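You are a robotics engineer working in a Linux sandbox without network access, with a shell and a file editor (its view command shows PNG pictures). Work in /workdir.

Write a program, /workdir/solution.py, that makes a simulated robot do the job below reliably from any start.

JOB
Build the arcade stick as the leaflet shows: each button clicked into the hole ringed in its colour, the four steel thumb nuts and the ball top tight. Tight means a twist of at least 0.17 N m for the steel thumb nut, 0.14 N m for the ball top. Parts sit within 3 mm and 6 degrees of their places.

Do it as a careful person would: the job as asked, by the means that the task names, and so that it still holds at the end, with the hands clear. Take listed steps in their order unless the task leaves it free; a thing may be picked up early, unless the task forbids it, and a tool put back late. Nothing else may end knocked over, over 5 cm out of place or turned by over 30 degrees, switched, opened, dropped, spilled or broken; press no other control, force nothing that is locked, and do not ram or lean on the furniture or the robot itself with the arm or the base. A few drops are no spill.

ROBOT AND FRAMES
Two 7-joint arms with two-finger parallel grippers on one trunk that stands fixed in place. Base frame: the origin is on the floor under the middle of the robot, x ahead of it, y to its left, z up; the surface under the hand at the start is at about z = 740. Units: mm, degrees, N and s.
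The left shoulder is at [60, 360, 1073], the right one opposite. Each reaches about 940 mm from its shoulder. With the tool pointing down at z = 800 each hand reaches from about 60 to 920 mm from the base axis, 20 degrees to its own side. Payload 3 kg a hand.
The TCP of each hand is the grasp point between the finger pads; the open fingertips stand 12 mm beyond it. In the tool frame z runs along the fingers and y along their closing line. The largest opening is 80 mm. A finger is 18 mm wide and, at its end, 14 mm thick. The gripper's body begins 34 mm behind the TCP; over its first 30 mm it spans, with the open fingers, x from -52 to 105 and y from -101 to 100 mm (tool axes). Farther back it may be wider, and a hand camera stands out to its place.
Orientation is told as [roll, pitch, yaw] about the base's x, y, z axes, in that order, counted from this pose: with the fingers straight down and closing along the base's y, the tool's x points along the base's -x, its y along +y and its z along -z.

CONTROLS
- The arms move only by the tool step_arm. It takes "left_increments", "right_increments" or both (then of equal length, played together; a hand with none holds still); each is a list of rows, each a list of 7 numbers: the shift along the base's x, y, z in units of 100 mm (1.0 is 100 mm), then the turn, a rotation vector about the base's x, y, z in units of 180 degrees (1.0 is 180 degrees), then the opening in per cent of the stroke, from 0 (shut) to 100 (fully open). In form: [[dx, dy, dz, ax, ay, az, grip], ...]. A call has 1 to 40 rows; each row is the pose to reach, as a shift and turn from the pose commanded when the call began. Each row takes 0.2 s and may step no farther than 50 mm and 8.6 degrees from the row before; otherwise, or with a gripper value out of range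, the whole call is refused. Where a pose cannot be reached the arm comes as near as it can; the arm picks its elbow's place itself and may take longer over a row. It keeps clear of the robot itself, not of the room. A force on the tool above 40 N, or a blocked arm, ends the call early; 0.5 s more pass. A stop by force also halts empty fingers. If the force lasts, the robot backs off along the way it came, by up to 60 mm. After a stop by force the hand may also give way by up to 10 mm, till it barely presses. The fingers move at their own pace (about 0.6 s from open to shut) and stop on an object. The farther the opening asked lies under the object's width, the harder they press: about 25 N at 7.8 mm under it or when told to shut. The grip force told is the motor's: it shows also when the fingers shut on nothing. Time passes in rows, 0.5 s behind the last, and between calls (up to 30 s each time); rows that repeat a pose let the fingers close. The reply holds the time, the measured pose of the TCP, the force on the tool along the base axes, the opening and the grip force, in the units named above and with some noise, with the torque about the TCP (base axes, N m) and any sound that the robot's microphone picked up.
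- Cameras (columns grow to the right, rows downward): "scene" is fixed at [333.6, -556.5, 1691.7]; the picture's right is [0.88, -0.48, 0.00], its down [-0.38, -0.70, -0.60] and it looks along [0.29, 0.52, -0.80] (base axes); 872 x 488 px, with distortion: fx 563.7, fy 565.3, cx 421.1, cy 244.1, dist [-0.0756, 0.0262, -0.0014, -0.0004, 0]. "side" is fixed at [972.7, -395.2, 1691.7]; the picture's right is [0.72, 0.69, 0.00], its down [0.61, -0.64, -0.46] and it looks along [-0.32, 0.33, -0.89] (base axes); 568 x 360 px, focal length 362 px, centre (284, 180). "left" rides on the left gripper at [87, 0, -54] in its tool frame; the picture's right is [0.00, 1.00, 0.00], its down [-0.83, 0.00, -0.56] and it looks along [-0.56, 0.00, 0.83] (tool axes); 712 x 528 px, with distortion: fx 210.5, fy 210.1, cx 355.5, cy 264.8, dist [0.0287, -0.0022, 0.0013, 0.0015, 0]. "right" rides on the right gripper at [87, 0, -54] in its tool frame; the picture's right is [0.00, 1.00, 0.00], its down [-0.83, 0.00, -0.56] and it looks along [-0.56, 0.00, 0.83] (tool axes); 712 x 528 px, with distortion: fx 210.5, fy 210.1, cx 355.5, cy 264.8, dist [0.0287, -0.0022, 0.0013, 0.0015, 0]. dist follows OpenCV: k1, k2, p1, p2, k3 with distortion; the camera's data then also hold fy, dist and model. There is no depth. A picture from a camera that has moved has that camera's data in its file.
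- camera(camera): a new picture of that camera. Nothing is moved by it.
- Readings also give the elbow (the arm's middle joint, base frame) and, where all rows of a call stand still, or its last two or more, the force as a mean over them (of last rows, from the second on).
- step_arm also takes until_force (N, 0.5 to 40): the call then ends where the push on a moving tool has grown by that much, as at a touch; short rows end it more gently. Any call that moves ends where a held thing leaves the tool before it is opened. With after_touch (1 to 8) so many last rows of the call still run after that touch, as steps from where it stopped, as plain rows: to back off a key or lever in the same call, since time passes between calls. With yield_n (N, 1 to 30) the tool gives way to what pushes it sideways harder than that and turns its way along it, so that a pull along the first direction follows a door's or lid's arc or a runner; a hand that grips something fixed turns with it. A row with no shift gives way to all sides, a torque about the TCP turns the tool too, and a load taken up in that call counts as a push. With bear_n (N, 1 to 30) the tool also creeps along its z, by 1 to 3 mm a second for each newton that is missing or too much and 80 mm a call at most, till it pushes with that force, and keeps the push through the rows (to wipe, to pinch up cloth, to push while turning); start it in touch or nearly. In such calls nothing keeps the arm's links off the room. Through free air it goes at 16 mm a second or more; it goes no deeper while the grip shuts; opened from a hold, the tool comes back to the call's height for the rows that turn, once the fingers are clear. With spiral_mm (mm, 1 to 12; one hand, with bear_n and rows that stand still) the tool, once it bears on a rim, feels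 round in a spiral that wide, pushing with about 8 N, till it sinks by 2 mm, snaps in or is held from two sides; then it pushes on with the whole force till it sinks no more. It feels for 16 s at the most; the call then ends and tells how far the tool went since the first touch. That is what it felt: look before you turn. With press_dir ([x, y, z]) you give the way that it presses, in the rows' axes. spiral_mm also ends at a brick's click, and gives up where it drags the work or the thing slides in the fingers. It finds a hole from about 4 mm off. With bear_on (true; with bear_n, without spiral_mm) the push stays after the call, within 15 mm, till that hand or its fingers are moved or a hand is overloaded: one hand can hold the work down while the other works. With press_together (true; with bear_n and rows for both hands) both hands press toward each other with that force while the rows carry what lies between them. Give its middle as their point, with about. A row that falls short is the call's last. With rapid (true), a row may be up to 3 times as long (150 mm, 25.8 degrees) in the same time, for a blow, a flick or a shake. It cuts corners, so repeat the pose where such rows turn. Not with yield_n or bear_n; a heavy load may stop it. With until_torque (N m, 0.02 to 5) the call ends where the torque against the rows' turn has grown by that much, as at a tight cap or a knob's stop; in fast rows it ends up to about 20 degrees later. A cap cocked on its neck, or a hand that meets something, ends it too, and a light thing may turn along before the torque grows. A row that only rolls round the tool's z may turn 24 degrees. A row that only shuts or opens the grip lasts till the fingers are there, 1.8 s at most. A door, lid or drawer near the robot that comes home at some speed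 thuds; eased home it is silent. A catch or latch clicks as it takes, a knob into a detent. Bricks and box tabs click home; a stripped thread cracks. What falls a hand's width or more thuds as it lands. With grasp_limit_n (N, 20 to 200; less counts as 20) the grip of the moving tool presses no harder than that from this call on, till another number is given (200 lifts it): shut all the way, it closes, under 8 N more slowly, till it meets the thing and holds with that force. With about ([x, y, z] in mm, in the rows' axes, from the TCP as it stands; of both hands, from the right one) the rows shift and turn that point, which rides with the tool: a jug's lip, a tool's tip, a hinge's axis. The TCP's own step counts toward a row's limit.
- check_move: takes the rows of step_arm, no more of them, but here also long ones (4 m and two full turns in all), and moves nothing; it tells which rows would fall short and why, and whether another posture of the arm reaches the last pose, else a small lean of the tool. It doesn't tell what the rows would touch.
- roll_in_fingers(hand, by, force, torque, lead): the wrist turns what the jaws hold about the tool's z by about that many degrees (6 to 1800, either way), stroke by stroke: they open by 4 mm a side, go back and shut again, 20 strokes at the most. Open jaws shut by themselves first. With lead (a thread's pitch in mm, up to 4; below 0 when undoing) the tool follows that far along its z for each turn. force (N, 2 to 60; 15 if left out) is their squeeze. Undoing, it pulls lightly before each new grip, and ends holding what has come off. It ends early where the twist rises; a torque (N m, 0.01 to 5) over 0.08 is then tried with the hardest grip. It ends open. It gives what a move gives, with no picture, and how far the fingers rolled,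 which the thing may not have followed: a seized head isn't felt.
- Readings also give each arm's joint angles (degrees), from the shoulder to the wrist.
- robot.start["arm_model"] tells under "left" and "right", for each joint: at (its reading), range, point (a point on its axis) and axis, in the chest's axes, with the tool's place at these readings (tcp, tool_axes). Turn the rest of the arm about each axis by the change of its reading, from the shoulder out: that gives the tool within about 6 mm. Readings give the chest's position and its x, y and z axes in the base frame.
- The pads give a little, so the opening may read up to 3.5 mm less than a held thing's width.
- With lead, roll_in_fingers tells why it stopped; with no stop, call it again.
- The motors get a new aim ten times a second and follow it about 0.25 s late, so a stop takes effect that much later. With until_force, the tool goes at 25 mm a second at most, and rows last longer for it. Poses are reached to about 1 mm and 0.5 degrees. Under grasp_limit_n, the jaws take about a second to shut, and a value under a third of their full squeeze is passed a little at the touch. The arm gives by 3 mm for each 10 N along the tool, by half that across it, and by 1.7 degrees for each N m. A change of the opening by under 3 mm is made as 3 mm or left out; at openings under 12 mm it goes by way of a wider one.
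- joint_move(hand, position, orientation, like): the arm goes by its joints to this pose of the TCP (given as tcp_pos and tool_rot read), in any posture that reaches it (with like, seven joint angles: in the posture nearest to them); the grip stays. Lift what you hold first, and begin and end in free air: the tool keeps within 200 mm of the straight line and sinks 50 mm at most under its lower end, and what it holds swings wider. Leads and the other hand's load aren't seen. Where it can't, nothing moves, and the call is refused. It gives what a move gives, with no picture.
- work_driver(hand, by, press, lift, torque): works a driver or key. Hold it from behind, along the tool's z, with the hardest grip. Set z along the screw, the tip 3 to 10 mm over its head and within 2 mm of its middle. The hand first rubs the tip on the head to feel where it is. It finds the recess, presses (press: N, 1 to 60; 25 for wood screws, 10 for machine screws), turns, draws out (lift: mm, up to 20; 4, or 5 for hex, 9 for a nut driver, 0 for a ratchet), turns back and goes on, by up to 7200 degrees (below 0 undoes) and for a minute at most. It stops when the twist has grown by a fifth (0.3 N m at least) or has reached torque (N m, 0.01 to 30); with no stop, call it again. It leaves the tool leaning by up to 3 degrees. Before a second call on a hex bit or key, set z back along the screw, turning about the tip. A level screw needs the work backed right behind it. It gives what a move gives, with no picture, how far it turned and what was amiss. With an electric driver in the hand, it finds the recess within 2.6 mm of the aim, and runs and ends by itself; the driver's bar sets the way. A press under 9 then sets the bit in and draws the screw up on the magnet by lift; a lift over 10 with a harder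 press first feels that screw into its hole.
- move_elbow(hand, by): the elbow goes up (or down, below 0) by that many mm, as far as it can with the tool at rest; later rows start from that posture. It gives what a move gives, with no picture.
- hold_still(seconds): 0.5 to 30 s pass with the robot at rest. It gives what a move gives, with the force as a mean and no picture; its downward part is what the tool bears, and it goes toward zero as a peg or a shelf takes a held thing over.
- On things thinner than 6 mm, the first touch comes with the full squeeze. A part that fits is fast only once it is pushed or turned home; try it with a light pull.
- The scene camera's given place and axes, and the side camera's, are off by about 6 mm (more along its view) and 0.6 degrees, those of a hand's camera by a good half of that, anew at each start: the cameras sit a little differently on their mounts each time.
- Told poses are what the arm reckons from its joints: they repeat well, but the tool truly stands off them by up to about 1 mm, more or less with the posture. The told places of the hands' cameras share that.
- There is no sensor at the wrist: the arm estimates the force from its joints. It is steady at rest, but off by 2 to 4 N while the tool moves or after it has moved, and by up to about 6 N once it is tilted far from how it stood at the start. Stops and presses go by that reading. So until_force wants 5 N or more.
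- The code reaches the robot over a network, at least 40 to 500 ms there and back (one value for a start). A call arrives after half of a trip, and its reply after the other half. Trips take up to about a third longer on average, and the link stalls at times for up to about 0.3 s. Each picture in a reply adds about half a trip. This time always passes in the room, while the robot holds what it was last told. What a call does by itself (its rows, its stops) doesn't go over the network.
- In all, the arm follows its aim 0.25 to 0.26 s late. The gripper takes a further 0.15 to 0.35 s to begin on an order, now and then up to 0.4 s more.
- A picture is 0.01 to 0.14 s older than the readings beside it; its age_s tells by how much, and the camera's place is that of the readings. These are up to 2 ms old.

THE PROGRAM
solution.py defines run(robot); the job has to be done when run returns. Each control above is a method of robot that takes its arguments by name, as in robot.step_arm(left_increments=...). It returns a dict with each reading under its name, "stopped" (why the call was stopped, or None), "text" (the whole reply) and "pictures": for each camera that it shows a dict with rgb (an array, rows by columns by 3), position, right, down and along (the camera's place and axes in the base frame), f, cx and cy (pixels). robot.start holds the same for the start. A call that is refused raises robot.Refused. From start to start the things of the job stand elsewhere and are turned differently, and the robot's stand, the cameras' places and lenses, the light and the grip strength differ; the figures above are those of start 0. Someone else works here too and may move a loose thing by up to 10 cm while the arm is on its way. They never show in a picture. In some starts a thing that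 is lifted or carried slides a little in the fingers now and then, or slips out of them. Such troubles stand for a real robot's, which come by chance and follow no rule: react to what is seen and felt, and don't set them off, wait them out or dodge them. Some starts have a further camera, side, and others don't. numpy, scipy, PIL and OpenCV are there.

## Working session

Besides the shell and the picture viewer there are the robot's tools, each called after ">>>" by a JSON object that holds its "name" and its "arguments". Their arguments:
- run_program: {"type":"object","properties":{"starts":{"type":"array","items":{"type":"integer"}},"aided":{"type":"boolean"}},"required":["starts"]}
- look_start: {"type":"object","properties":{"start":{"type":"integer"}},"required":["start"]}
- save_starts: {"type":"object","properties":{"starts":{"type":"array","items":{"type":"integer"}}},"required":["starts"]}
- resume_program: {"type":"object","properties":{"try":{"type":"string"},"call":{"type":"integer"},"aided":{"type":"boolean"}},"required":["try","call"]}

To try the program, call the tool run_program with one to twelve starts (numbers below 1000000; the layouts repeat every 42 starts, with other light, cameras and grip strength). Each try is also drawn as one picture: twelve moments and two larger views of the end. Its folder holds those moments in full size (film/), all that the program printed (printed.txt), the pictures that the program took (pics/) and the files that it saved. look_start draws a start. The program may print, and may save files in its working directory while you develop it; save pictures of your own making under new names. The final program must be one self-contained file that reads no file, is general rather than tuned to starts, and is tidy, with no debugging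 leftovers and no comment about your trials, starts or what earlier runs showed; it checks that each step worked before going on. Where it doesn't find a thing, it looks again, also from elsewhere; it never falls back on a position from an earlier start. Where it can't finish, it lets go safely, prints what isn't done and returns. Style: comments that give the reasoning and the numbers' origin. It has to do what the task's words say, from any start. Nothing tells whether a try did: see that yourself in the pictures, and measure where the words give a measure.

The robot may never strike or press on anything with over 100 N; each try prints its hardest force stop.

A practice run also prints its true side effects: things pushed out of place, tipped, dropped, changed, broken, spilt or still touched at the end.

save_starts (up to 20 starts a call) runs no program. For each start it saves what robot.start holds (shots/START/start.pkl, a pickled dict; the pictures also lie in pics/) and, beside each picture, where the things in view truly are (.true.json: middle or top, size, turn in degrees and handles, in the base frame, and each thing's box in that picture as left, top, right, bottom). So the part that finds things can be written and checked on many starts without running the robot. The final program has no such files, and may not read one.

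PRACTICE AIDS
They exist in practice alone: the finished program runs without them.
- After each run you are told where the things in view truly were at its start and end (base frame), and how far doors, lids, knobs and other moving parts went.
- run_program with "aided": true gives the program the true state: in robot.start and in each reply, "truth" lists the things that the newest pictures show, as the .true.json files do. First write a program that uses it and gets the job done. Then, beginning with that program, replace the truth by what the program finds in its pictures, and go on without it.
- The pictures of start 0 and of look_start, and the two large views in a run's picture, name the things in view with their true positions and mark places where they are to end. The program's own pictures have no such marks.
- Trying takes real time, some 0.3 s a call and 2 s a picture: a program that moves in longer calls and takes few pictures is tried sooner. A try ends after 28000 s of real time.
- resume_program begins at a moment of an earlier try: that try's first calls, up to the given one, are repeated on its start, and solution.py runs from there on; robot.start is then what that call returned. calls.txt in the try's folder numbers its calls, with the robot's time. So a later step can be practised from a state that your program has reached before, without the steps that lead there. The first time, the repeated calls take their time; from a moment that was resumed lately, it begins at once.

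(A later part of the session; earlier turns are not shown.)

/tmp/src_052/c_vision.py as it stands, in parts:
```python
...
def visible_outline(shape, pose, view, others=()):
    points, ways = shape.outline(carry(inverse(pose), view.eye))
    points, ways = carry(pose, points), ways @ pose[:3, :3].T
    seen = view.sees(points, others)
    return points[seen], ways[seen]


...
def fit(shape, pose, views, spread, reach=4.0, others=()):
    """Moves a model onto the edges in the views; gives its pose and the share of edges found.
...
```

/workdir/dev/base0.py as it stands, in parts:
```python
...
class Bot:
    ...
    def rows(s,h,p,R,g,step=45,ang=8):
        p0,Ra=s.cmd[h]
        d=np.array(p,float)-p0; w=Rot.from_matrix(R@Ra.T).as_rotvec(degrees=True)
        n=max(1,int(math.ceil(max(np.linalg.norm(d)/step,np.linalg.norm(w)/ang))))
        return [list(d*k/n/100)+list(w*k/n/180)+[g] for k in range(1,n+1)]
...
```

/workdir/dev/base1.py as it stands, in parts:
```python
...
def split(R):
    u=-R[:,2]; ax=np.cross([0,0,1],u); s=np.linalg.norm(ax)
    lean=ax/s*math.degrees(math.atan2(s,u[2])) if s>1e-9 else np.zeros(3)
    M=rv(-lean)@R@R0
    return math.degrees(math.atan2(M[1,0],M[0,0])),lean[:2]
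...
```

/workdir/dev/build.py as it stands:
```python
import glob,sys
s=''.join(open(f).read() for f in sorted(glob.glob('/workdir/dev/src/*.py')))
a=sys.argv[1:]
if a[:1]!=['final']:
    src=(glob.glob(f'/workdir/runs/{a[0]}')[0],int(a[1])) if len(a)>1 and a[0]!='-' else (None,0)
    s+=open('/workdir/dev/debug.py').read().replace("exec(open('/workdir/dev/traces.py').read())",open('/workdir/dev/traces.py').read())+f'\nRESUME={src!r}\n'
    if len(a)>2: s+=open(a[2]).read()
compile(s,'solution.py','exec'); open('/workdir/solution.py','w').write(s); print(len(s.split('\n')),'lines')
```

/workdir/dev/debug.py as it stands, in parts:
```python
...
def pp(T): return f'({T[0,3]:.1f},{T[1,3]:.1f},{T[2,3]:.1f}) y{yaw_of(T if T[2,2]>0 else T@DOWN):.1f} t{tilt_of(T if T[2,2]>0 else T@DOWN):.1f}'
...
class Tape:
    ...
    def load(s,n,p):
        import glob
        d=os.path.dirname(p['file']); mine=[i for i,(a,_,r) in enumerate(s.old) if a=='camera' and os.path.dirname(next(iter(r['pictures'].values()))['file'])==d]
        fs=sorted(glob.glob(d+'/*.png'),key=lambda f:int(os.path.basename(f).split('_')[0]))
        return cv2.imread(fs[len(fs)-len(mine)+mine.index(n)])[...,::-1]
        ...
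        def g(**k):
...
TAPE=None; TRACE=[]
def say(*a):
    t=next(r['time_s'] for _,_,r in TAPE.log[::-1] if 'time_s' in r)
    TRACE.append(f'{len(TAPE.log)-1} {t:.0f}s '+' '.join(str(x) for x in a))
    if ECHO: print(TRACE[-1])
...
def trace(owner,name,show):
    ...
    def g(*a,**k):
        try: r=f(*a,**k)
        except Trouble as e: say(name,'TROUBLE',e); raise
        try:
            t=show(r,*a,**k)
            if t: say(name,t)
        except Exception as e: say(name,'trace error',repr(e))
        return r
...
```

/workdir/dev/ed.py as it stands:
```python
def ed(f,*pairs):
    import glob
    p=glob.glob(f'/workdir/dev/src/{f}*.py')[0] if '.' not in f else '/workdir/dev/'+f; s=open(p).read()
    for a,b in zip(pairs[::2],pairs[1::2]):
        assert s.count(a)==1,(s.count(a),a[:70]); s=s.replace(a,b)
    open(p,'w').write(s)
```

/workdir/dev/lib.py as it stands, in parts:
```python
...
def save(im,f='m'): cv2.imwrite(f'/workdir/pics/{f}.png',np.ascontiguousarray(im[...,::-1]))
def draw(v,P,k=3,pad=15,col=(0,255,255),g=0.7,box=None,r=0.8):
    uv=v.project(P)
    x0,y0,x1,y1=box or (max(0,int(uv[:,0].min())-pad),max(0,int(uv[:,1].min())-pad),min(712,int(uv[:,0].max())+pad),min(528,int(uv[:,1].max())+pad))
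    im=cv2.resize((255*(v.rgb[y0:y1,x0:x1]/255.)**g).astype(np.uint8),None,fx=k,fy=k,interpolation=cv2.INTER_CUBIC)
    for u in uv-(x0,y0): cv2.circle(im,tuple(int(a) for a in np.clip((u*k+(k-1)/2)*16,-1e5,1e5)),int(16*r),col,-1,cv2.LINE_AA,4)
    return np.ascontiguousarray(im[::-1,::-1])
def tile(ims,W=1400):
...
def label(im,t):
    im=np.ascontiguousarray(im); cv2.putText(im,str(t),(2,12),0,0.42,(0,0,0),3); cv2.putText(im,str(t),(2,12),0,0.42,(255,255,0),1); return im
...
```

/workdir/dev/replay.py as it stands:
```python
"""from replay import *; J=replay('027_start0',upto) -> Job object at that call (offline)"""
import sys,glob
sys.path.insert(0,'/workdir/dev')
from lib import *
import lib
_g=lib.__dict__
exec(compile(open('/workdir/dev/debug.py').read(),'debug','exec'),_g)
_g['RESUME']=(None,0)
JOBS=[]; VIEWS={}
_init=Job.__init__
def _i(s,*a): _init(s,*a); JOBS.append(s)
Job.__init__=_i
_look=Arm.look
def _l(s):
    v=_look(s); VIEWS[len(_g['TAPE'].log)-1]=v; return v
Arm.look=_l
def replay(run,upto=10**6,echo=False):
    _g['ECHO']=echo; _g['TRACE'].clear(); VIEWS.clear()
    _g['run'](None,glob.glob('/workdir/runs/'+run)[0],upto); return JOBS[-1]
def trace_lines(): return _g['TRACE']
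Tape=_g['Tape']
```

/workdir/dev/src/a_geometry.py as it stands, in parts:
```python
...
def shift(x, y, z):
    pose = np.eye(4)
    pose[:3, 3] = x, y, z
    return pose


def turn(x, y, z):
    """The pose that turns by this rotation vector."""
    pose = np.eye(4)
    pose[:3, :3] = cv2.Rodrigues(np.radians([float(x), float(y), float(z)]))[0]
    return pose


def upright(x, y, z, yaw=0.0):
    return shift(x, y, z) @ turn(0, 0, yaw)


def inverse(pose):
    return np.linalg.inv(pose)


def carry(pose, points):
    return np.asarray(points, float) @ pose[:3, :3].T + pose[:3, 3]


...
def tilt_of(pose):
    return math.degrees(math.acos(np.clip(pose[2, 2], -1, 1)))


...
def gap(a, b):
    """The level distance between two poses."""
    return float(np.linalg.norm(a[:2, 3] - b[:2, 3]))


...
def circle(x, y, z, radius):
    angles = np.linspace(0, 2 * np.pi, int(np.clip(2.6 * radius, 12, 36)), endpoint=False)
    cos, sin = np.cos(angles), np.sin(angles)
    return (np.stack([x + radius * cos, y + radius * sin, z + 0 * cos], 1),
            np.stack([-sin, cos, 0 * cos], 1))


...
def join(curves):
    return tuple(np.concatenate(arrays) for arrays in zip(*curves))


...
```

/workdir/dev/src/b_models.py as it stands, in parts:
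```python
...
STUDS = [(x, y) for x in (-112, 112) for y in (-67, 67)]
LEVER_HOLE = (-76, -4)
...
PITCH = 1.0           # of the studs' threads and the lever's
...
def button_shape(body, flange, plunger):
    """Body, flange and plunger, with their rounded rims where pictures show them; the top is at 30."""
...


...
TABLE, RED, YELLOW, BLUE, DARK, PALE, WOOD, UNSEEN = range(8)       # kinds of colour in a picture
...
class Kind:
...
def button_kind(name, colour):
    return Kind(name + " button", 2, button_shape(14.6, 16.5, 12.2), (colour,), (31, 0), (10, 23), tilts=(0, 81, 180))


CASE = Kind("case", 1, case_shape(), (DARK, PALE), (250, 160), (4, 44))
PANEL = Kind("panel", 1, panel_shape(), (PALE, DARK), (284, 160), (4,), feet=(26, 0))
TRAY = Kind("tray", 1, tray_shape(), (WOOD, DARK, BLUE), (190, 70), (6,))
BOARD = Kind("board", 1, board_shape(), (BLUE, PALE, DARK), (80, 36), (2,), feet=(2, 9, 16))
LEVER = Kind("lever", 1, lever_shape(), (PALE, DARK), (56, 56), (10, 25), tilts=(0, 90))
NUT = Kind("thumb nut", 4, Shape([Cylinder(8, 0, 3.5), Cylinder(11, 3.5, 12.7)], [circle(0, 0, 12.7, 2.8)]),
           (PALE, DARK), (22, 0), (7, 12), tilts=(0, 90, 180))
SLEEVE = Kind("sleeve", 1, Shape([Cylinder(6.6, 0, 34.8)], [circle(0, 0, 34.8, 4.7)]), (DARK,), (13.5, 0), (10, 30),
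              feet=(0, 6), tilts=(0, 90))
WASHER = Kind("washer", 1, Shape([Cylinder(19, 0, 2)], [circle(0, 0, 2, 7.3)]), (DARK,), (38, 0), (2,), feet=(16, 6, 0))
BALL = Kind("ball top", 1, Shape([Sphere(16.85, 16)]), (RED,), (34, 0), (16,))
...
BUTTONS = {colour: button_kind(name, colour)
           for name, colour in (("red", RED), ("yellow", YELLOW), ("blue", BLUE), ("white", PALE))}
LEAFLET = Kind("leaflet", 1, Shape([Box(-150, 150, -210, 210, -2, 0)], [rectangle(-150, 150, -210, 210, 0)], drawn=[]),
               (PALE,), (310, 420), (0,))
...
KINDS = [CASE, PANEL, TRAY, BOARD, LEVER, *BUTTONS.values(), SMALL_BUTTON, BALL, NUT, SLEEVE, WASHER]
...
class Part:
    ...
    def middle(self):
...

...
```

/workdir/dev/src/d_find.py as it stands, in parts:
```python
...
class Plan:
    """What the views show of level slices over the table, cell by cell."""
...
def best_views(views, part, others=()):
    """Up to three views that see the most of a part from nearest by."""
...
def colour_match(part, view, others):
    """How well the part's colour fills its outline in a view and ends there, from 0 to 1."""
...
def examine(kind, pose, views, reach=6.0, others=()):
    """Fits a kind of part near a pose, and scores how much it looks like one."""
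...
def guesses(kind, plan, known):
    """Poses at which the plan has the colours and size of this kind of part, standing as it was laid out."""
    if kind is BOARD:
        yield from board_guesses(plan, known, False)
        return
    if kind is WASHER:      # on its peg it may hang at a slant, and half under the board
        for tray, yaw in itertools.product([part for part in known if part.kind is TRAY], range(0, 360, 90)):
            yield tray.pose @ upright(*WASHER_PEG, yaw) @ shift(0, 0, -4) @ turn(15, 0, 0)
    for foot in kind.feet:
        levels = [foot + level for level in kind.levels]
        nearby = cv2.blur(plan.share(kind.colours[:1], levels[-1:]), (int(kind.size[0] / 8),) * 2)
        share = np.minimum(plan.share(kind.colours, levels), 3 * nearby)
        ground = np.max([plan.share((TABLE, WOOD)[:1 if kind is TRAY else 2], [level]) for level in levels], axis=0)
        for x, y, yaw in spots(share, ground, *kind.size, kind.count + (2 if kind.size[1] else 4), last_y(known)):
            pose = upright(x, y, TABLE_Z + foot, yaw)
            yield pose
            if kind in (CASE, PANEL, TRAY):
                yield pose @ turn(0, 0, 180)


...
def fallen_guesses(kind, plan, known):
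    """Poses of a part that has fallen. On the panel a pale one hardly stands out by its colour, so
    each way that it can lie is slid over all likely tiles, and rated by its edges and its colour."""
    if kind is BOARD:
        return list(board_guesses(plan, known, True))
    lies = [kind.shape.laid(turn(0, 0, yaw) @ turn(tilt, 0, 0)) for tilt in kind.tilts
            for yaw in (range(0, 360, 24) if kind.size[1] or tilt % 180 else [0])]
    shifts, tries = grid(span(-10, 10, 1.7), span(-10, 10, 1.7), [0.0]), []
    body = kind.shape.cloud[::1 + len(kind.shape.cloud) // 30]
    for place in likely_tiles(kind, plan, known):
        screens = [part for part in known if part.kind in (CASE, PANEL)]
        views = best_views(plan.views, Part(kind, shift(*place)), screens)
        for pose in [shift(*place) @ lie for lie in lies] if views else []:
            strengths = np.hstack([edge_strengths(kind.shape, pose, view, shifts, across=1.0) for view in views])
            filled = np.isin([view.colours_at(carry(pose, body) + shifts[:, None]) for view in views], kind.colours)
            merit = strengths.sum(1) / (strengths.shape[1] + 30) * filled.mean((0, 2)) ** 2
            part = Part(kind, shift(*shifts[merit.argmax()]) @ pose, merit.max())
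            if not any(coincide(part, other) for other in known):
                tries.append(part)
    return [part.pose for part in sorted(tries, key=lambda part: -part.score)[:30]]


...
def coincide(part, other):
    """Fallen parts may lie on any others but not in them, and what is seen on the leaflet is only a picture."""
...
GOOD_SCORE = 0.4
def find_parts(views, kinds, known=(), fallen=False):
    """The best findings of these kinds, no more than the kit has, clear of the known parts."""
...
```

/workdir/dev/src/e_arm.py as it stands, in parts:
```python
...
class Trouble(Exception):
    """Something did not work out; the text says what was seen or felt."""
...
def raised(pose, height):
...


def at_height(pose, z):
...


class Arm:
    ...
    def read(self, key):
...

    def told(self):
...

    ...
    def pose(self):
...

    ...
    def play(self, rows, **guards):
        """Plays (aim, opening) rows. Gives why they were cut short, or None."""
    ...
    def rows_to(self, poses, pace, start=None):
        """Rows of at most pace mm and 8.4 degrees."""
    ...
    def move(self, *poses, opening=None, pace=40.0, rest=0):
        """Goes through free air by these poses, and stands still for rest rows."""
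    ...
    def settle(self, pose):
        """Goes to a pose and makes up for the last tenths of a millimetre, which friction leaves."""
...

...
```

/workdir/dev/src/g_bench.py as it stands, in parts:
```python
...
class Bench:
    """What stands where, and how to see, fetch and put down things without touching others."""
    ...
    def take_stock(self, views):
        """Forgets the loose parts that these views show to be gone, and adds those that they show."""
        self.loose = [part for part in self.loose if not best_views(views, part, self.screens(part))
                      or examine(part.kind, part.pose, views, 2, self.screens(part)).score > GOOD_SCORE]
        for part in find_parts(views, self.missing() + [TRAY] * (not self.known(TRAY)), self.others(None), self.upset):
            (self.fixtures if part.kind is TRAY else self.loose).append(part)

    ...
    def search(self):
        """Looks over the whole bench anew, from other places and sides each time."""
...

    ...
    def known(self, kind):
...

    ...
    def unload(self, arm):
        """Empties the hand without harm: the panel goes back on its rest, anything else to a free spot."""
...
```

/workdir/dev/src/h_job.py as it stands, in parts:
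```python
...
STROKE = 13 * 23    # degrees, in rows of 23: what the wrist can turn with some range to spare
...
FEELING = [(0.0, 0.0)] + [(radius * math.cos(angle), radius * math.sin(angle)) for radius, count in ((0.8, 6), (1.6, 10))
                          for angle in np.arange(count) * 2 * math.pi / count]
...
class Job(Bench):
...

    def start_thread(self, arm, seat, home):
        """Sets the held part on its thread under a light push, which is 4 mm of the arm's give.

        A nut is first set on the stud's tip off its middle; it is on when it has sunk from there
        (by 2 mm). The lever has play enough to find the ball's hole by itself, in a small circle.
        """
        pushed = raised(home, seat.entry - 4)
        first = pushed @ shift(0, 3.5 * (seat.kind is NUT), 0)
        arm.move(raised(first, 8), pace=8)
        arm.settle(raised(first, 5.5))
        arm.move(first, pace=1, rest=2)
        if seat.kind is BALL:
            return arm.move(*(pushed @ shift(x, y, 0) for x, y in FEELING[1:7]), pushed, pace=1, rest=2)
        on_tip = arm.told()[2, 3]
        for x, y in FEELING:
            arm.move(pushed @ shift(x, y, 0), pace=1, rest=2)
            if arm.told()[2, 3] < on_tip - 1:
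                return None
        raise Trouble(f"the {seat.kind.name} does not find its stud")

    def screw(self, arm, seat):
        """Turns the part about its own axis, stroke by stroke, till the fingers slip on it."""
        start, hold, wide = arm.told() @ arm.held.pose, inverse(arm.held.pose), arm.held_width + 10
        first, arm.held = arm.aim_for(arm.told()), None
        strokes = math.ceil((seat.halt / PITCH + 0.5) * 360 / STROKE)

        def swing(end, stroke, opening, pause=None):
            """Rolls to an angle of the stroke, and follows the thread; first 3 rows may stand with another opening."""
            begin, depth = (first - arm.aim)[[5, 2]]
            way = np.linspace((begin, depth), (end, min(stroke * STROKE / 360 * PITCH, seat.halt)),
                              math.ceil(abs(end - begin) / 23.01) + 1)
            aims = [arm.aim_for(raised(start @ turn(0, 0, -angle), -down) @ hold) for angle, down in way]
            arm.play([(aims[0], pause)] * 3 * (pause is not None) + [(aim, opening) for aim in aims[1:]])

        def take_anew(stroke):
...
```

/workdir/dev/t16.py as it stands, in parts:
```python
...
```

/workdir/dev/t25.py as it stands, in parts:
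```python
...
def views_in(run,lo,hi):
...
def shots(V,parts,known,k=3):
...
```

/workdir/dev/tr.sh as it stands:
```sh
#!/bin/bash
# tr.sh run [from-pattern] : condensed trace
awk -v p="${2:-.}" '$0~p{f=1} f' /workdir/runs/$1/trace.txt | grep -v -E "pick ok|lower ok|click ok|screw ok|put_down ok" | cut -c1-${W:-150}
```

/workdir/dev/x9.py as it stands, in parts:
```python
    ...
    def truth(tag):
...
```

```bash
cd /workdir/dev; for s in 53 56 57 58; do echo == $s; grep -E "take_stock" /workdir/runs/053_start$s/trace.txt | sed -E 's/take_stock .*(thumb[^;]*;)?.*MISSING/MISSING/' | cut -c1-100 | tr '\n' ' '; echo; done; W=200 ./tr.sh 053_start56 "^358 " | grep -v take_stock | head -20; grep take_stock /workdir/runs/053_start58/trace.txt | tail -2; W=200 ./tr.sh 053_start58 "^420 " | grep -v take_stock | head -30
```

```text
== 53
44 74s MISSING ['white button'] 67 130s MISSING ['white button'] 267 527s MISSING ['white button'] 291 581s MISSING [] 
== 56
44 67s MISSING ['white button'] 68 120s MISSING ['white button'] 195 317s MISSING ['white button', 'thumb nut'] 217 377s MISSING [] 318 630s MISSING ['thumb nut'] 340 676s MISSING [] 373 767s MISSING ['white button', 'thumb nut'] 396 830s MISSING ['white button'] 426 908s MISSING ['white button', 'thumb nut'] 451 978s MISSING ['thumb nut'] 503 1098s MISSING ['thumb nut'] 526 1152s MISSING [] 583 1272s MISSING ['white button', 'thumb nut'] 608 1337s MISSING ['white button', 'thumb nut'] 
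== 57
44 69s MISSING [] 154 262s MISSING ['white button', 'thumb nut', 'washer'] 179 328s MISSING ['white button', 'thumb nut'] 325 690s MISSING ['thumb nut'] 347 751s MISSING [] 425 948s MISSING ['thumb nut'] 448 1012s MISSING [] 497 1122s MISSING ['white button', 'thumb nut', 'washer'] 520 1178s MISSING [] 572 1298s MISSING [] 
== 58
44 71s MISSING [] 144 256s MISSING ['white button', 'thumb nut'] 168 317s MISSING ['white button', 'thumb nut'] 206 420s MISSING ['thumb nut', 'washer'] 229 483s MISSING ['thumb nut'] 283 609s MISSING ['thumb nut'] 307 659s MISSING [] 357 773s MISSING [] 385 848s MISSING ['white button', 'thumb nut'] 409 912s MISSING ['thumb nut'] 
358 734s STOP step_arm stopped in row 3 (left hand): the force on the tool passed its limit at 40 N (the readings are from after the stop); the commanded pose is now the measured one
358 734s start_thread TROUBLE the left arm was stopped on its way: stopped in row 3 (left hand): the force on the tool passed its limit at 40 N (the readings are from after the stop); the commanded po
358 734s mount TROUBLE the left arm was stopped on its way: stopped in row 3 (left hand): the force on the tool passed its limit at 40 N (the readings are from after the stop); the commanded pose is n
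363 749s touch left 8.2 (365.1,59.1,753.5) y-90.4 t0.4 F[-0.2 -1.9  1.4] stop 
396 830s search done
396 830s recover done
397 830s best_grasp thumb nut mounting=True left cost 1.4 w21.3 at (365.0,59.6,753.2) y-90.2 t0.0 to (660.4,113.2,803.4) y-104.4 t0.0
399 863s follow (364.9,59.4,739.9) y89.8 t0.0 0.94 True
401 866s follow (365.0,59.4,740.3) y89.8 t0.0 0.76 True
404 871s touch left -0.3 (365.1,58.7,753.2) y-90.0 t0.3 F[-0.5 -1.3 -1.2]  
406 874s fit_held [ 0.85  0.02 12.81] [   0.16    0.34 -179.81] 0.64 w21.2 f33.1
409 881s check_held [ 0.85  0.02 12.74] [   0.16    0.34 -179.81] 0.50 w21.2
409 881s locate (594.3,0.6,740.3) y-89.2 t0.0
411 884s check_held [ 0.85  0.02 12.76] [   0.16    0.34 -179.81] 0.57 w21.2
416 891s start_thread [-2.37  0.48  5.86] F[-6.5  1.4  8.1] []
416 891s screw TROUBLE the robot refused: row 1 steps farther than a row can; nothing moved
416 891s mount TROUBLE the robot refused: row 1 steps farther than a row can; nothing moved
431 949s lift_elbow [ 103.   -0.  -59.  150.   -1.   30. -126.]
434 953s lift_elbow [  30.  -22.  -31.  171.  -23.   30. -149.]
451 978s search done
385 848s take_stock ball t 668,-235 0.99; yellow 671,-358 0.86; sleeve 491,-272 0.86; red bu 812,-430 0.84; blue b 341,-237 0.74; red bu 438,-56 0.74; black  731,-445 0.68; yellow 543,-297 0.67; black  391,-302 0.64; blue b 653,-294 0.60; white  372,-109 0.42; thumb  747,-350 0.84; washer 759,-180 0.69; thumb  906,-353 0.43; thumb  515,128 0.83 MISSING ['white button', 'thumb nut']
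409 912s take_stock ball t 668,-235 0.99; yellow 671,-358 0.86; sleeve 491,-272 0.86; red bu 812,-430 0.84; blue b 341,-237 0.74; red bu 438,-56 0.74; black  731,-445 0.68; yellow 543,-297 0.67; black  391,-302 0.64; blue b 653,-294 0.60; white  372,-109 0.42; thumb  747,-350 0.84; washer 759,-180 0.69; thumb  515,128 0.83; thumb  571,-467 0.68; white  429,-210 0.59 MISSING ['thumb nut']
420 961s fit_held [-0.13 -0.01 13.54] [-0.02  0.19 45.03] 0.79 w21.3 f37.2
423 969s check_held [-0.13 -0.01 13.79] [-0.02  0.19 45.03] 0.81 w21.3
423 969s locate (593.1,-49.7,740.1) y-89.4 t0.0
425 972s check_held [-0.13 -0.01 13.67] [-0.02  0.19 45.03] 0.71 w21.3
429 979s STOP step_arm stopped in row 6 (right hand): the force on the tool passed its limit at 40 N (the readings are from after the stop); the commanded pose is now the measured one
429 979s start_thread TROUBLE the right arm was stopped on its way: stopped in row 6 (right hand): the force on the tool passed its limit at 40 N (the readings are from after the stop); the commanded 
429 979s mount TROUBLE the right arm was stopped on its way: stopped in row 6 (right hand): the force on the tool passed its limit at 40 N (the readings are from after the stop); the commanded pose is
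434 991s touch left 9.4 (363.4,59.9,755.1) y104.9 t0.3 F[-1.2 -0.3 -1.3] stop 
```

```bash
cd /workdir/dev; cat t4.py | head -30; cat > t31.py <<'E'
from t25 import *
RUNS=[f'049_start{s}' for s in (43,44,45,46,47,50,51)]+[f'053_start{s}' for s in (53,56,57,58)]
def survey_end(run): return int([l for l in open(f'/workdir/runs/{run}/trace.txt') if 'take_stock' in l][0].split()[0])
def sv(run):
    e=survey_end(run); V=views_in(run,0,e); return V[-19 if len(V)>20 else -18:]
def whites(run): return [t['centre'] for t in truth(int(run.split('start')[1])) if t['name'].startswith('white arcade')]
if __name__=='__main__':
  ims=[]; K=BUTTONS[PALE]
  for run in RUNS:
    V=sv(run); plan=Plan(V); G=list(guesses(K,plan,[]))
    for c in whites(run):
        p=examine(K,upright(*c[:2],740),V,3); W=best_views(V,p)
        e=[fit(K.shape,p.pose,[v],(0.7,0.7,0.7,0.3,0.3,0.3),2)[1] for v in W]; cm=[colour_match(p,v,[]) for v in W]
        print(run,c[:2],'guess',round(min([gap(g,p.pose) for g in G],default=99)),round(p.score,2),np.array(e),np.array(cm))
        if p.score<0.5 or min([gap(g,p.pose) for g in G],default=99)>5:
            for v in W[:2]:
                pts=visible_outline(K.shape,p.pose,v)[0]; ims.append(label(draw(v,pts,k=3,pad=8,r=0.5,g=1),run[-2:]))
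                w=copy.copy(v); w.rgb=PAL[v.colours]; ims.append(draw(w,pts,k=3,pad=8,r=0.5,g=1))
  save(tile(ims))
E
python3 t31.py
```

```text
from replay import *
def all_views(run):
    """views of a logged run, by call number, uncalibrated"""
    d=glob.glob('/workdir/runs/'+run)[0]; tape=Tape(None,d,10**6); st=tape.old[0][2]; V={}; tint={}; last=st
    M={h:inverse(told_tool(st,h))@camera_pose(st['pictures'][h]) for h in ('left','right')}
    for i,(n,k,r) in enumerate(tape.old):
        if 'left_tcp_pos' in r: last=r
        if n=='camera' and k['camera'] in M:
            yield i,k['camera'],(lambda i=i,h=k['camera'],last=last:(lambda pic:View(pic,camera_pose(pic)@inverse(M[h]),M[h],last[h+'_grip_width'],tint.get(h)))(tape.fill(i)['pictures'][h])),tint
def survey_views(run,n=21):
    if run.startswith('025'): V,M=loadviews(glob.glob('/workdir/runs/'+run)[0])
    else:
        V=[]
        for i,h,f,tint in itertools.islice(all_views(run),n if run>'033' else 18):
            v=f(); tint[h]=v.table_tint; v.hand=h; v.call=i; V.append(v)
    case=find_parts([v for v in V if v.hand=='right'][:6],[CASE])[0]
    for h in ('left','right'): calibrate([v for v in V if v.hand==h][::-1],case.pose)
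    return V,examine(CASE,case.pose,V)
if __name__=='__main__':
  ims=[]
  for run in sys.argv[1:]:
    s=int(run.split('start')[1]); V,case=survey_views(run); t=[t for t in truth(s) if t['name']=='encoder board'][0]
    t0=time.time(); plan=Plan(V); F=sorted([examine(BOARD,p,V,7,[case]) for p in guesses(BOARD,plan,[case])],key=lambda p:-p.score)
    print(run,t['centre'],t['yaw'],t['tilt'],f'{time.time()-t0:.1f}s')
    for p in F[:2]: print('   ',pp(p.pose@shift(0,0,6)),round(p.score,2))
    for v in best_views(V,F[0],[case])[:2]: ims.append(label(draw(v,visible_outline(BOARD.shape,F[0].pose,v)[0],k=3,pad=8),run))
  save(tile(ims))
049_start43 [900.0, -200.0] guess 6 0.61 [0.87 0.9  0.94] [0.68 0.71 0.56]
049_start43 [663.0, -142.0] guess 4 0.62 [0.8  0.82 0.75] [0.94 0.78 0.64]
049_start44 [776.0, -233.0] guess 5 0.53 [0.75 0.86 0.92] [0.93 0.61 0.61]
049_start44 [473.0, 10.0] guess 1 0.66 [0.79 0.79 0.78] [0.83 0.96 0.81]
049_start45 [667.0, -219.0] guess 5 0.58 [0.76 0.69 0.8 ] [0.99 0.64 0.75]
049_start45 [804.0, -264.0] guess 7 0.53 [0.8  0.84 0.91] [0.85 0.63 0.56]
049_start46 [788.0, -242.0] guess 4 0.52 [0.84 0.8  0.9 ] [0.91 0.62 0.61]
049_start46 [639.0, -64.0] guess 199 0.67 [0.82 0.75 0.81] [1.   0.82 0.72]
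049_start47 [719.0, -293.0] guess 4 0.66 [0.88 0.69 0.85] [1.   0.62 0.77]
049_start47 [506.0, -47.0] guess 1 0.81 [0.81 0.79 0.88] [1.  0.9 1. ]
049_start50 [485.0, -330.0] guess 4 0.71 [0.82 0.85] [1.   0.69]
049_start50 [567.0, -227.0] guess 8 0.6 [0.78 0.8  0.78] [0.81 0.77 0.54]
049_start51 [702.0, -204.0] guess 5 0.64 [0.92 0.88 0.74] [1.   0.72 0.67]
049_start51 [693.0, -274.0] guess 3 0.78 [0.92 0.85] [1.   0.76]
053_start53 [802.0, -281.0] guess 4 0.59 [0.83 0.87 0.93] [0.85 0.67 0.6 ]
053_start53 [571.0, -172.0] guess 259 0.73 [0.88 0.81 0.88] [0.83 0.89 0.68]
053_start56 [449.0, -11.0] guess 1 0.74 [0.83 0.78 0.71] [0.95 0.92 0.95]
053_start56 [585.0, -175.0] guess 214 0.65 [0.7  0.77 0.79] [0.93 0.85 0.83]
053_start57 [738.0, -242.0] guess 4 0.63 [0.82 0.75 0.85] [0.91 0.75 0.77]
053_start57 [416.0, 5.0] guess 1 0.59 [0.79 0.59 0.73] [0.87 0.81 0.65]
053_start58 [372.0, -111.0] guess 1 0.8 [0.91 0.84 0.67] [1.   0.96 0.73]
053_start58 [429.0, -211.0] guess 3 0.66 [0.86 0.85 0.72] [0.82 0.78 0.57]
```

View /workdir/pics/m.png

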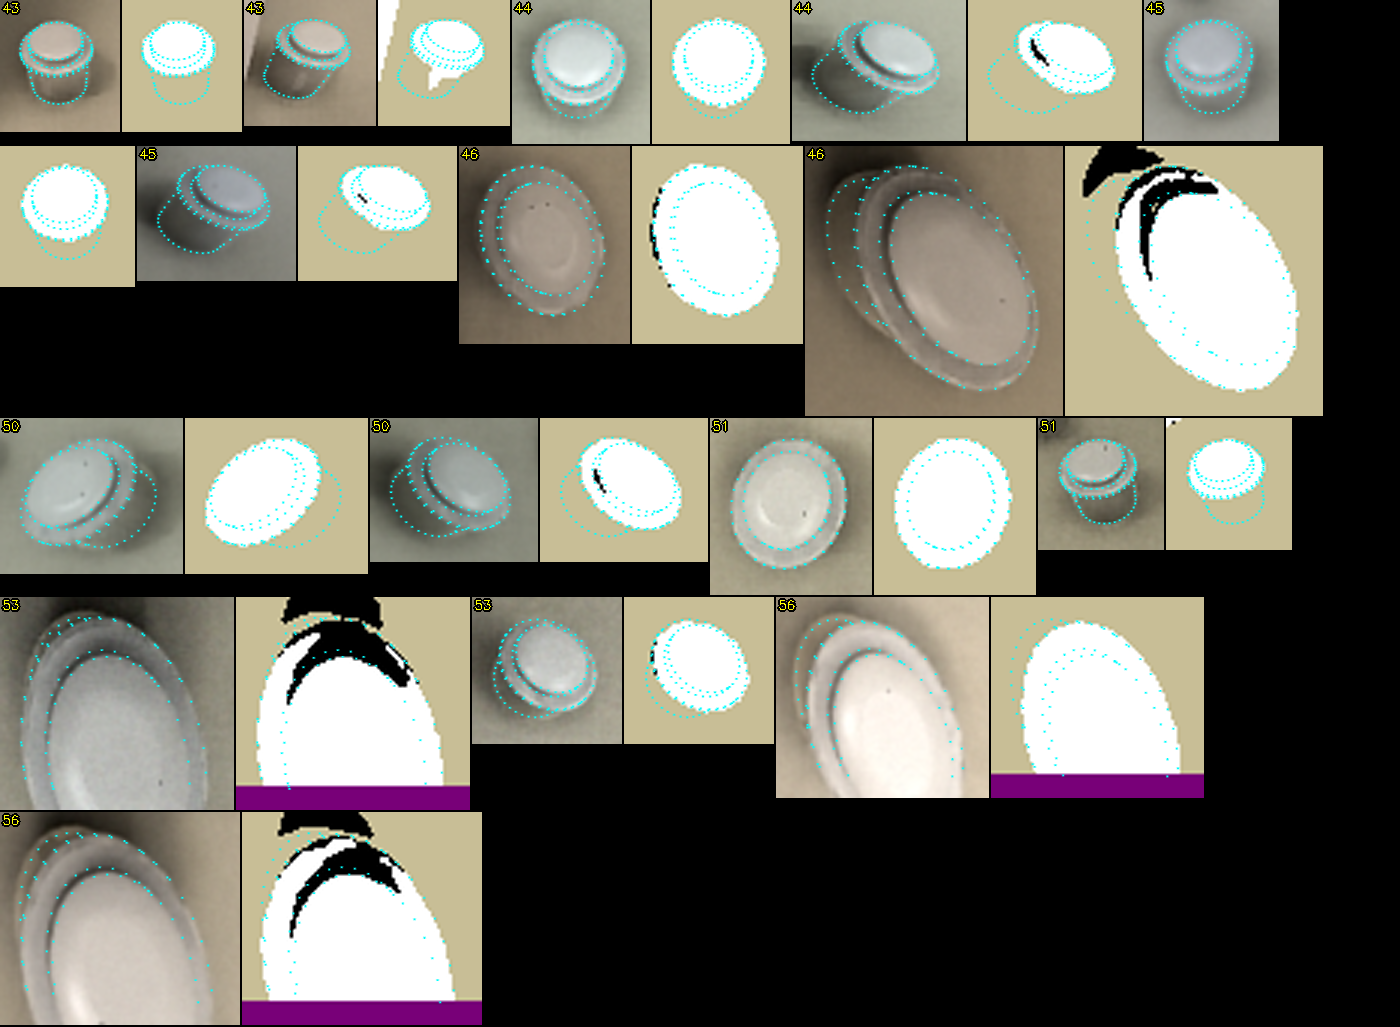

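```bash
cd /workdir/dev; W=420 ./tr.sh 053_start57 "^487 " | tail -22 | sed -E 's/(ball|yellow|sleeve|red bu|blue b|black |white )[^;]*; //g'; W=300 ./tr.sh 053_start58 "^434 " | sed -E 's/(ball|yellow|sleeve|red bu|blue b|black |white )[^;]*; //g'; grep "^357 " /workdir/runs/053_start58/trace.txt | sed -E 's/(ball|yellow|sleeve|red bu|blue b|black |white )[^;]*; //g'
```

```text
497 1122s take_stock white  416,5 0.47 MISSING ['white button', 'thumb nut', 'washer']
516 1174s lift_elbow [  25.    9.  -12.  138.    4.   33. -160.]
520 1178s take_stock washer 756,-135 0.69; thumb  388,77 0.67; white  738,-242 0.62 MISSING []
520 1178s search done
520 1178s recover done
522 1214s best_grasp thumb nut mounting=True right cost 1.5 w21.3 at (388.2,77.1,752.9) y120.0 t0.0 to (660.6,-113.3,803.2) y89.3 t0.0
524 1218s follow (388.6,76.6,739.5) y-0.0 t0.0 0.82 True
526 1222s follow (388.5,76.7,739.9) y-0.0 t0.0 0.47 True
529 1227s touch left -0.4 (388.7,75.8,752.7) y119.8 t0.2 F[1.4 0.4 1.2]  
531 1229s fit_held [-2.05  0.01 12.96] [ -0.01   0.33 119.84] 0.76 w21.4 f38.9
534 1235s check_held [-2.05  0.02 13.21] [ -0.01   0.33 119.84] 0.76 w21.4
534 1235s locate (595.2,-1.7,740.2) y-91.0 t0.0
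536 1237s check_held [-2.05  0.02 13.21] [ -0.01   0.33 119.84] 0.67 w21.4
557 1265s start_thread TROUBLE the thumb nut does not find its stud
557 1265s mount TROUBLE the thumb nut does not find its stud
562 1279s touch left 8.8 (365.2,137.9,754.0) y89.7 t0.2 F[0.8 0.4 1.1] stop 
572 1298s take_stock washer 756,-135 0.69; thumb  584,89 0.55 MISSING []
572 1298s recover done
572 1298s best_grasp thumb nut mounting=True none
572 1298s best_grasp thumb nut mounting=False none
572 1298s best_grasp thumb nut mounting=False none
572 1298s mount TROUBLE there is no way to grasp the thumb nut
434 991s touch left 9.4 (363.4,59.9,755.1) y104.9 t0.3 F[-1.2 -0.3 -1.3] stop 
357 773s take_stock thumb  747,-350 0.84; washer 759,-180 0.69; thumb  906,-353 0.43; thumb  364,60 1.00; thumb  534,-157 0.42 MISSING []
357 773s recover done
357 773s best_grasp thumb nut mounting=True none
```

```bash
cd /workdir/dev; cat > t32.py <<'E'
from t25 import *
ims=[]
for run,lo,hi,c,nuts in (('053_start57',563,572,(595.2,-1.7,-91),(0,1,2)),('053_start58',348,357,(592.5,-49,-89.4),()),('049_start44',340,395,(591.4,98.5,-89.7),())):
  V=views_in(run,lo,hi); known=[Part(CASE,upright(*c[:2],740,c[2])),Part(PANEL,upright(*c[:2],786,c[2]))]; scr=list(known)
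  known.append(Part(LEVER,known[0].pose@shift(*LEVER_HOLE,6))); known+=[Part(NUT,known[0].pose@shift(*STUDS[k],50)) for k in nuts]
  plan=Plan(V); K=NUT
  lt=likely_tiles
  G=[g for g in fallen_guesses(K,plan,known+[Part(LEAFLET,shift(c[0]+226,c[1],740)@turn(0,-65,0)@shift(150,0,0))]) if g[2,3]>780]; P=sorted([examine(K,g,V,5,scr) for g in G],key=lambda p:-p.score); Q=[]
  for p in P:
      if not any(coincide(p,q) for q in Q+known): Q.append(p)
  for p in Q[:4]: print(run,carry(inverse(known[0].pose),p.middle).round(),round(tilt_of(p.pose)),round(p.score,2))
  ims+=shots(V,Q[:2],scr,3)
save(tile(ims))
E
python3 t32.py
```

```text
053_start57 [-91.  -6.  61.] 90 0.56
053_start57 [-67.  -2.  61.] 90 0.5
053_start57 [-93.  73.  56.] 180 0.33
053_start57 [ 33. -12.  65.] 94 0.23
053_start58 [105. -66.  61.] 90 0.43
053_start58 [84. 12. 53.] 112 0.32
053_start58 [-9. 55. 56.] 0 0.32
053_start58 [70. 11. 60.] 97 0.23
049_start44 [112.  68.  56.] 0 0.52
049_start44 [112. -66.  57.] 0 0.52
049_start44 [-113.  -66.   57.] 0 0.49
049_start44 [25. 55. 56.] 0 0.18
```

View /workdir/pics/m.png

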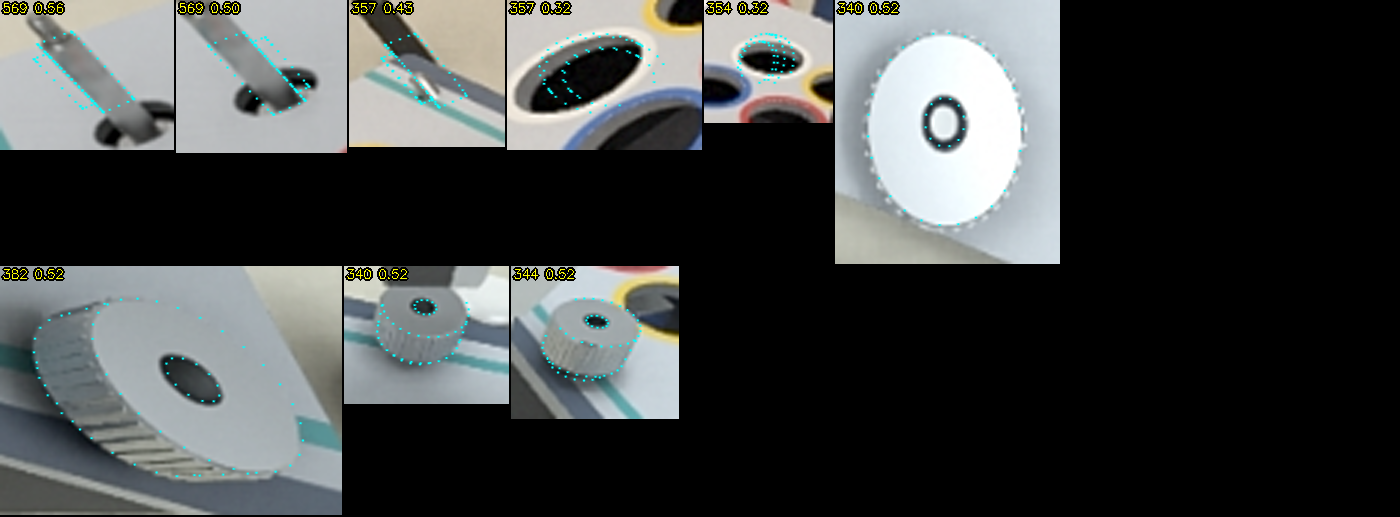

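```bash
cd /workdir/dev; python3 - <<'E'
from ed import ed
s=open('src/h_job.py').read()
a=s.index('    def start_thread'); b=s.index('    def screw')
ed('h',s[a:b],'''    def start_thread(self, arm, seat, home):
        """Sets the held part on its thread under a light push, which is 2.5 mm of the arm's give, and
        stirs it in a small circle. The chamfers draw it in from some 3 mm off."""
        pushed = raised(home, seat.halt - 2.5)
        arm.move(raised(home, seat.entry + 4), pace=8)
        arm.settle(raised(home, seat.entry + 1.5))
        aims = arm.rows_to([pushed, *(pushed @ shift(x, y, 0) for x, y in FEELING[1:7]), pushed], 1)
        if arm.play([(aim, 0) for aim in aims + aims[-1:] * 2]):        # the jolt as it takes may stop the arm
            arm.play([(aim, 0) for aim in arm.rows_to([at_height(arm.pose, pushed[2, 3])], 1)])

''','''            """Rolls to an angle of the stroke, and follows the thread; first 3 rows may stand with another opening."""
            begin, depth = (first - arm.aim)[[5, 2]]
            way = np.linspace((begin, depth), (end, min(stroke * STROKE / 360 * PITCH, seat.halt)),
''','''            """Rolls to an angle of the stroke, and follows the thread but for its last millimetre, which keeps
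            the fingertips off the panel. First it may stand for 3 rows with another opening."""
            begin, depth = (first - arm.aim)[[5, 2]]
            way = np.linspace((begin, depth), (end, min(stroke * STROKE / 360 * PITCH, seat.halt - 1)),
''','''            arm.play([(aims[0], pause)] * 3 * (pause is not None) + [(aim, opening) for aim in aims[1:]])
''','''            arm.play(([(aims[0], pause)] * 3 if pause else [(aims[0], opening)]) + [(aim, opening) for aim in aims[1:]])
''')
ed('g','''        self.loose = [part for part in self.loose if not best_views(views, part, self.screens(part))
                      or examine(part.kind, part.pose, views, 2, self.screens(part)).score > GOOD_SCORE]
''','''        for part in list(self.loose):
            screens, near = self.screens(part), [view for view in views if gap(view.camera, part.pose) < 180]
            if best_views(near, part, screens) and examine(part.kind, part.pose, near, 3, screens).score < GOOD_SCORE / 2:
                self.loose.remove(part)
''')
ed('d','''for lie in lies] if views else []:''','''for lie in lies] if len(views) > 1 else []:      # one view alone is easily fooled''',
'''kind.count + (2 if kind.size[1] else 4)''','''kind.count + (2 if kind.size[1] else 8)''')
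ed('b','''    return Kind(name + " button", 2, button_shape(14.6, 16.5, 12.2), (colour,), (31, 0), (10, 23), tilts=(0, 81, 180))
''','''    levels = (25,) if colour == PALE else (10, 23)      # a white one's sides take on the table's tint
    return Kind(name + " button", 2, button_shape(14.6, 16.5, 12.2), (colour,), (31, 0), levels, tilts=(0, 81, 180))
''')
E
sed -i 's/^  save(tile(ims))/  ims and save(tile(ims))/' t31.py; python3 t31.py | cut -c1-60
```

```text
049_start43 [900.0, -200.0] guess 2 0.61 [0.87 0.9  0.94] [0
049_start43 [663.0, -142.0] guess 1 0.62 [0.8  0.82 0.75] [0
049_start44 [776.0, -233.0] guess 2 0.53 [0.75 0.86 0.92] [0
049_start44 [473.0, 10.0] guess 1 0.66 [0.79 0.79 0.78] [0.8
049_start45 [667.0, -219.0] guess 1 0.58 [0.76 0.69 0.8 ] [0
049_start45 [804.0, -264.0] guess 1 0.53 [0.8  0.84 0.91] [0
049_start46 [788.0, -242.0] guess 1 0.52 [0.84 0.8  0.9 ] [0
049_start46 [639.0, -64.0] guess 1 0.67 [0.82 0.75 0.81] [1.
049_start47 [719.0, -293.0] guess 2 0.66 [0.88 0.69 0.85] [1
049_start47 [506.0, -47.0] guess 1 0.81 [0.81 0.79 0.88] [1.
049_start50 [485.0, -330.0] guess 0 0.71 [0.82 0.85] [1.   0
049_start50 [567.0, -227.0] guess 1 0.6 [0.78 0.8  0.78] [0.
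049_start51 [702.0, -204.0] guess 1 0.64 [0.92 0.88 0.74] [1
049_start51 [693.0, -274.0] guess 3 0.78 [0.92 0.85] [1.   0
053_start53 [802.0, -281.0] guess 2 0.59 [0.83 0.87 0.93] [0
053_start53 [571.0, -172.0] guess 1 0.73 [0.88 0.81 0.88] [0
053_start56 [449.0, -11.0] guess 1 0.74 [0.83 0.78 0.71] [0.
053_start56 [585.0, -175.0] guess 1 0.65 [0.7  0.77 0.79] [0
053_start57 [738.0, -242.0] guess 0 0.63 [0.82 0.75 0.85] [0
053_start57 [416.0, 5.0] guess 1 0.59 [0.79 0.59 0.73] [0.87
053_start58 [372.0, -111.0] guess 1 0.8 [0.91 0.84 0.67] [1.
053_start58 [429.0, -211.0] guess 1 0.66 [0.86 0.85 0.72] [0
```

```bash
cd /workdir/dev; cat > t33.py <<'E'
from t31 import *
for run in RUNS:
    V=sv(run); t0=time.time(); P=find_parts(V,KINDS); T=truth(int(run.split('start')[1]))
    miss=[k.name for k in KINDS if k.count>sum(p.kind is k for p in P)]
    bad=[(p.kind.name,p.middle.round()) for p in P if p.kind not in (TRAY,CASE) and min(np.linalg.norm(p.middle[:2]-t['centre'][:2]) for t in T)>8]
    print(run,f'{time.time()-t0:.0f}s',miss,bad,min((round(p.score,2),p.kind.name) for p in P))
E
python3 t33.py; python3 - <<'E'
import pickle
L=pickle.load(open('/workdir/runs/053_start58/log.pkl','rb')); print([p['file'] for p in L[0][2]['pictures'].values()][0])
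E
cat /workdir/shots/1/pics/000_scene.true.json | head -c 700
```

```text
049_start43 23s [] [('ball top', array([ 681., -300.,  756.])), ('black button', array([ 792., -235.,  757.])), ('black button', array([ 467., -121.,  758.])), ('yellow button', array([446.,  92., 758.]))] (0.59, 'tray')
049_start44 23s [] [('ball top', array([ 758., -104.,  756.])), ('black button', array([ 638., -241.,  758.])), ('yellow button', array([384.,  33., 757.])), ('black button', array([ 752., -316.,  758.]))] (0.52, 'white button')
049_start45 23s [] [('ball top', array([ 444., -281.,  756.])), ('yellow button', array([ 609., -139.,  757.])), ('black button', array([ 748., -154.,  757.])), ('black button', array([ 712., -286.,  757.]))] (0.5, 'thumb nut')
049_start46 22s [] [('ball top', array([ 683., -318.,  756.])), ('yellow button', array([ 570., -251.,  757.])), ('black button', array([ 702., -214.,  757.])), ('black button', array([483., -84., 757.]))] (0.52, 'white button')
049_start47 20s [] [('ball top', array([ 801., -220.,  756.])), ('black button', array([ 567., -418.,  757.])), ('yellow button', array([ 576., -179.,  758.])), ('black button', array([ 783., -312.,  757.]))] (0.51, 'tray')
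049_start50 21s [] [('ball top', array([ 576., -303.,  756.])), ('yellow button', array([ 540., -393.,  758.])), ('black button', array([ 794., -286.,  758.])), ('black button', array([395., -49., 758.]))] (0.53, 'tray')
049_start51 22s [] [('ball top', array([ 836., -213.,  756.])), ('yellow button', array([509., -65., 757.])), ('black button', array([ 495., -128.,  757.])), ('black button', array([ 603., -237.,  757.]))] (0.6, 'tray')
053_start53 25s [] [('ball top', array([ 723., -253.,  755.])), ('yellow button', array([ 538., -312.,  757.])), ('black button', array([ 480., -141.,  757.])), ('black button', array([ 601., -306.,  757.]))] (0.54, 'tray')
053_start56 23s [] [('ball top', array([ 747., -375.,  756.])), ('yellow button', array([ 889., -311.,  757.])), ('black button', array([ 472., -137.,  758.])), ('black button', array([ 435., -194.,  757.]))] (0.55, 'yellow button')
053_start57 22s [] [('ball top', array([ 751., -312.,  756.])), ('black button', array([ 493., -337.,  758.])), ('yellow button', array([358., -67., 757.])), ('black button', array([ 809., -252.,  757.]))] (0.56, 'tray')
053_start58 21s [] [('ball top', array([ 668., -235.,  756.])), ('yellow button', array([ 544., -297.,  757.])), ('black button', array([ 731., -445.,  757.])), ('black button', array([ 390., -302.,  757.]))] (0.57, 'thumb nut')
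/workdir/runs/053_start58/pics/000_scene.png
{"time_s": 0.0, "things": [{"name": "lever unit", "centre": [738.0, 211.0, 780.0], "size": [56.0, 56.0, 81.0], "yaw": 7.0, "tilt": 0, "foot_top_z": [740.0, 821.0], "box": [497, 209, 526, 247]}, {"name": "encoder board", "centre": [741.0, 94.0, 758.0], "size": [80.0, 36.0, 12.0], "yaw": -10.0, "tilt": 20, "foot_top_z": [746.0, 769.0], "box": [480, 255, 520, 281]}, {"name": "shaft sleeve", "centre": [661.0, -65.0, 757.0], "size": [14.0, 14.0, 35.0], "yaw": -50.0, "tilt": 0, "foot_top_z": [740.0, 775.0], "box": [438, 302, 445, 318]}, {"name": "dust washer", "centre": [763.0, -23.0, 757.0], "size": [38.0, 38.0, 2.0], "yaw": -85.0, "tilt": 0, "foot_top_z": [756.0, 758.0], "box": [486, 301, 505, 3
```

```bash
cd /workdir/dev; cat > x31.py <<'E'

import random,re
START=int(re.search(r'start(\d+)',os.getcwd()).group(1)); RNG=random.Random(START); FAM=START//1000
ODDS={1:lambda k:0 if k in (BOARD,LEVER,PANEL) else 0.5 if k.name.endswith('button') and k is not BUTTONS[PALE] else 1,
      2:lambda k:k in (BOARD,LEVER), 3:lambda k:k is PANEL, 4:lambda k:k in (SLEEVE,WASHER,BALL)}.get(FAM,lambda k:0)
ARMED=[False]
def real(kind):
    out={}
    for n,k,r in TAPE.log[-12:]:
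        t=r.get('truth') or []; t=t['things'] if isinstance(t,dict) else t
        for x in t:
            if 'centre' in x and all(w in x['name'] for w in kind.name.split()): out[tuple(x['centre'])]=(x['tilt'],x['yaw'])
    return ' '.join(f'{c[0]:.0f},{c[1]:.0f},{c[2]:.0f}/t{t[0]}' for c,t in out.items())
_pick=Bench.pick
def pick(s,g):
    ok=_pick(s,g)
    if ok and ARMED[0]: ARMED[0]=False; g.arm.fuse=RNG.choice([1,2,3]+list(range(1,19)))
    return ok
Bench.pick=pick
_play=Arm.play
def play(a,rows,**g):
    fuse=getattr(a,'fuse',None)
    if fuse is None or a.held is None or g: return _play(a,rows,**g)
    if fuse>=len(rows): a.fuse-=len(rows); return _play(a,rows,**g)
    kind=a.held.kind; a.held=None; a.fuse=None
    _play(a,rows[:fuse]+[(aim,a.held_width+8) for aim,_ in rows[fuse:fuse+3]])
    say('INJECT',kind.name,pp(a.told())); LASTKIND[0]=kind
    raise Trouble(f'injected drop')
Arm.play=play; LASTKIND=[None]
_rec=Job.recover
def recover(s):
    _rec(s); k=LASTKIND[0]
    if k: say('BELIEF',k.name,' '.join(f'{p.middle.round()}/t{tilt_of(p.pose):.0f}/{p.score:.2f}' for p in s.loose if p.kind is k),'TRUE',real(k))
Job.recover=recover
_insist=Job.insist
def insist(s,seat):
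    ARMED[0]=RNG.random()<ODDS(seat.kind)
    if FAM==4 and (seat.kind is NUT or seat.kind.name.endswith('button')): return
    try: _insist(s,seat)
    except Trouble as e:
        if not FAM or seat.kind is PANEL: raise
        print('FAILED',seat.kind.name,e); say('FAILED',seat.kind.name,e)
        try: s.unload(s.at_work)
        except Trouble: pass
    if (FAM,seat.kind) in ((2,LEVER),(3,PANEL)): raise Trouble('end of test')
Job.insist=insist
_print=print
def print(*a,**k):
    if 'injected' not in str(a) and 'Not done' not in str(a) or not FAM: _print(*[str(x)[:110] for x in a],**k)
E
python3 build.py - 0 x31.py
```

```text
2050 lines
```

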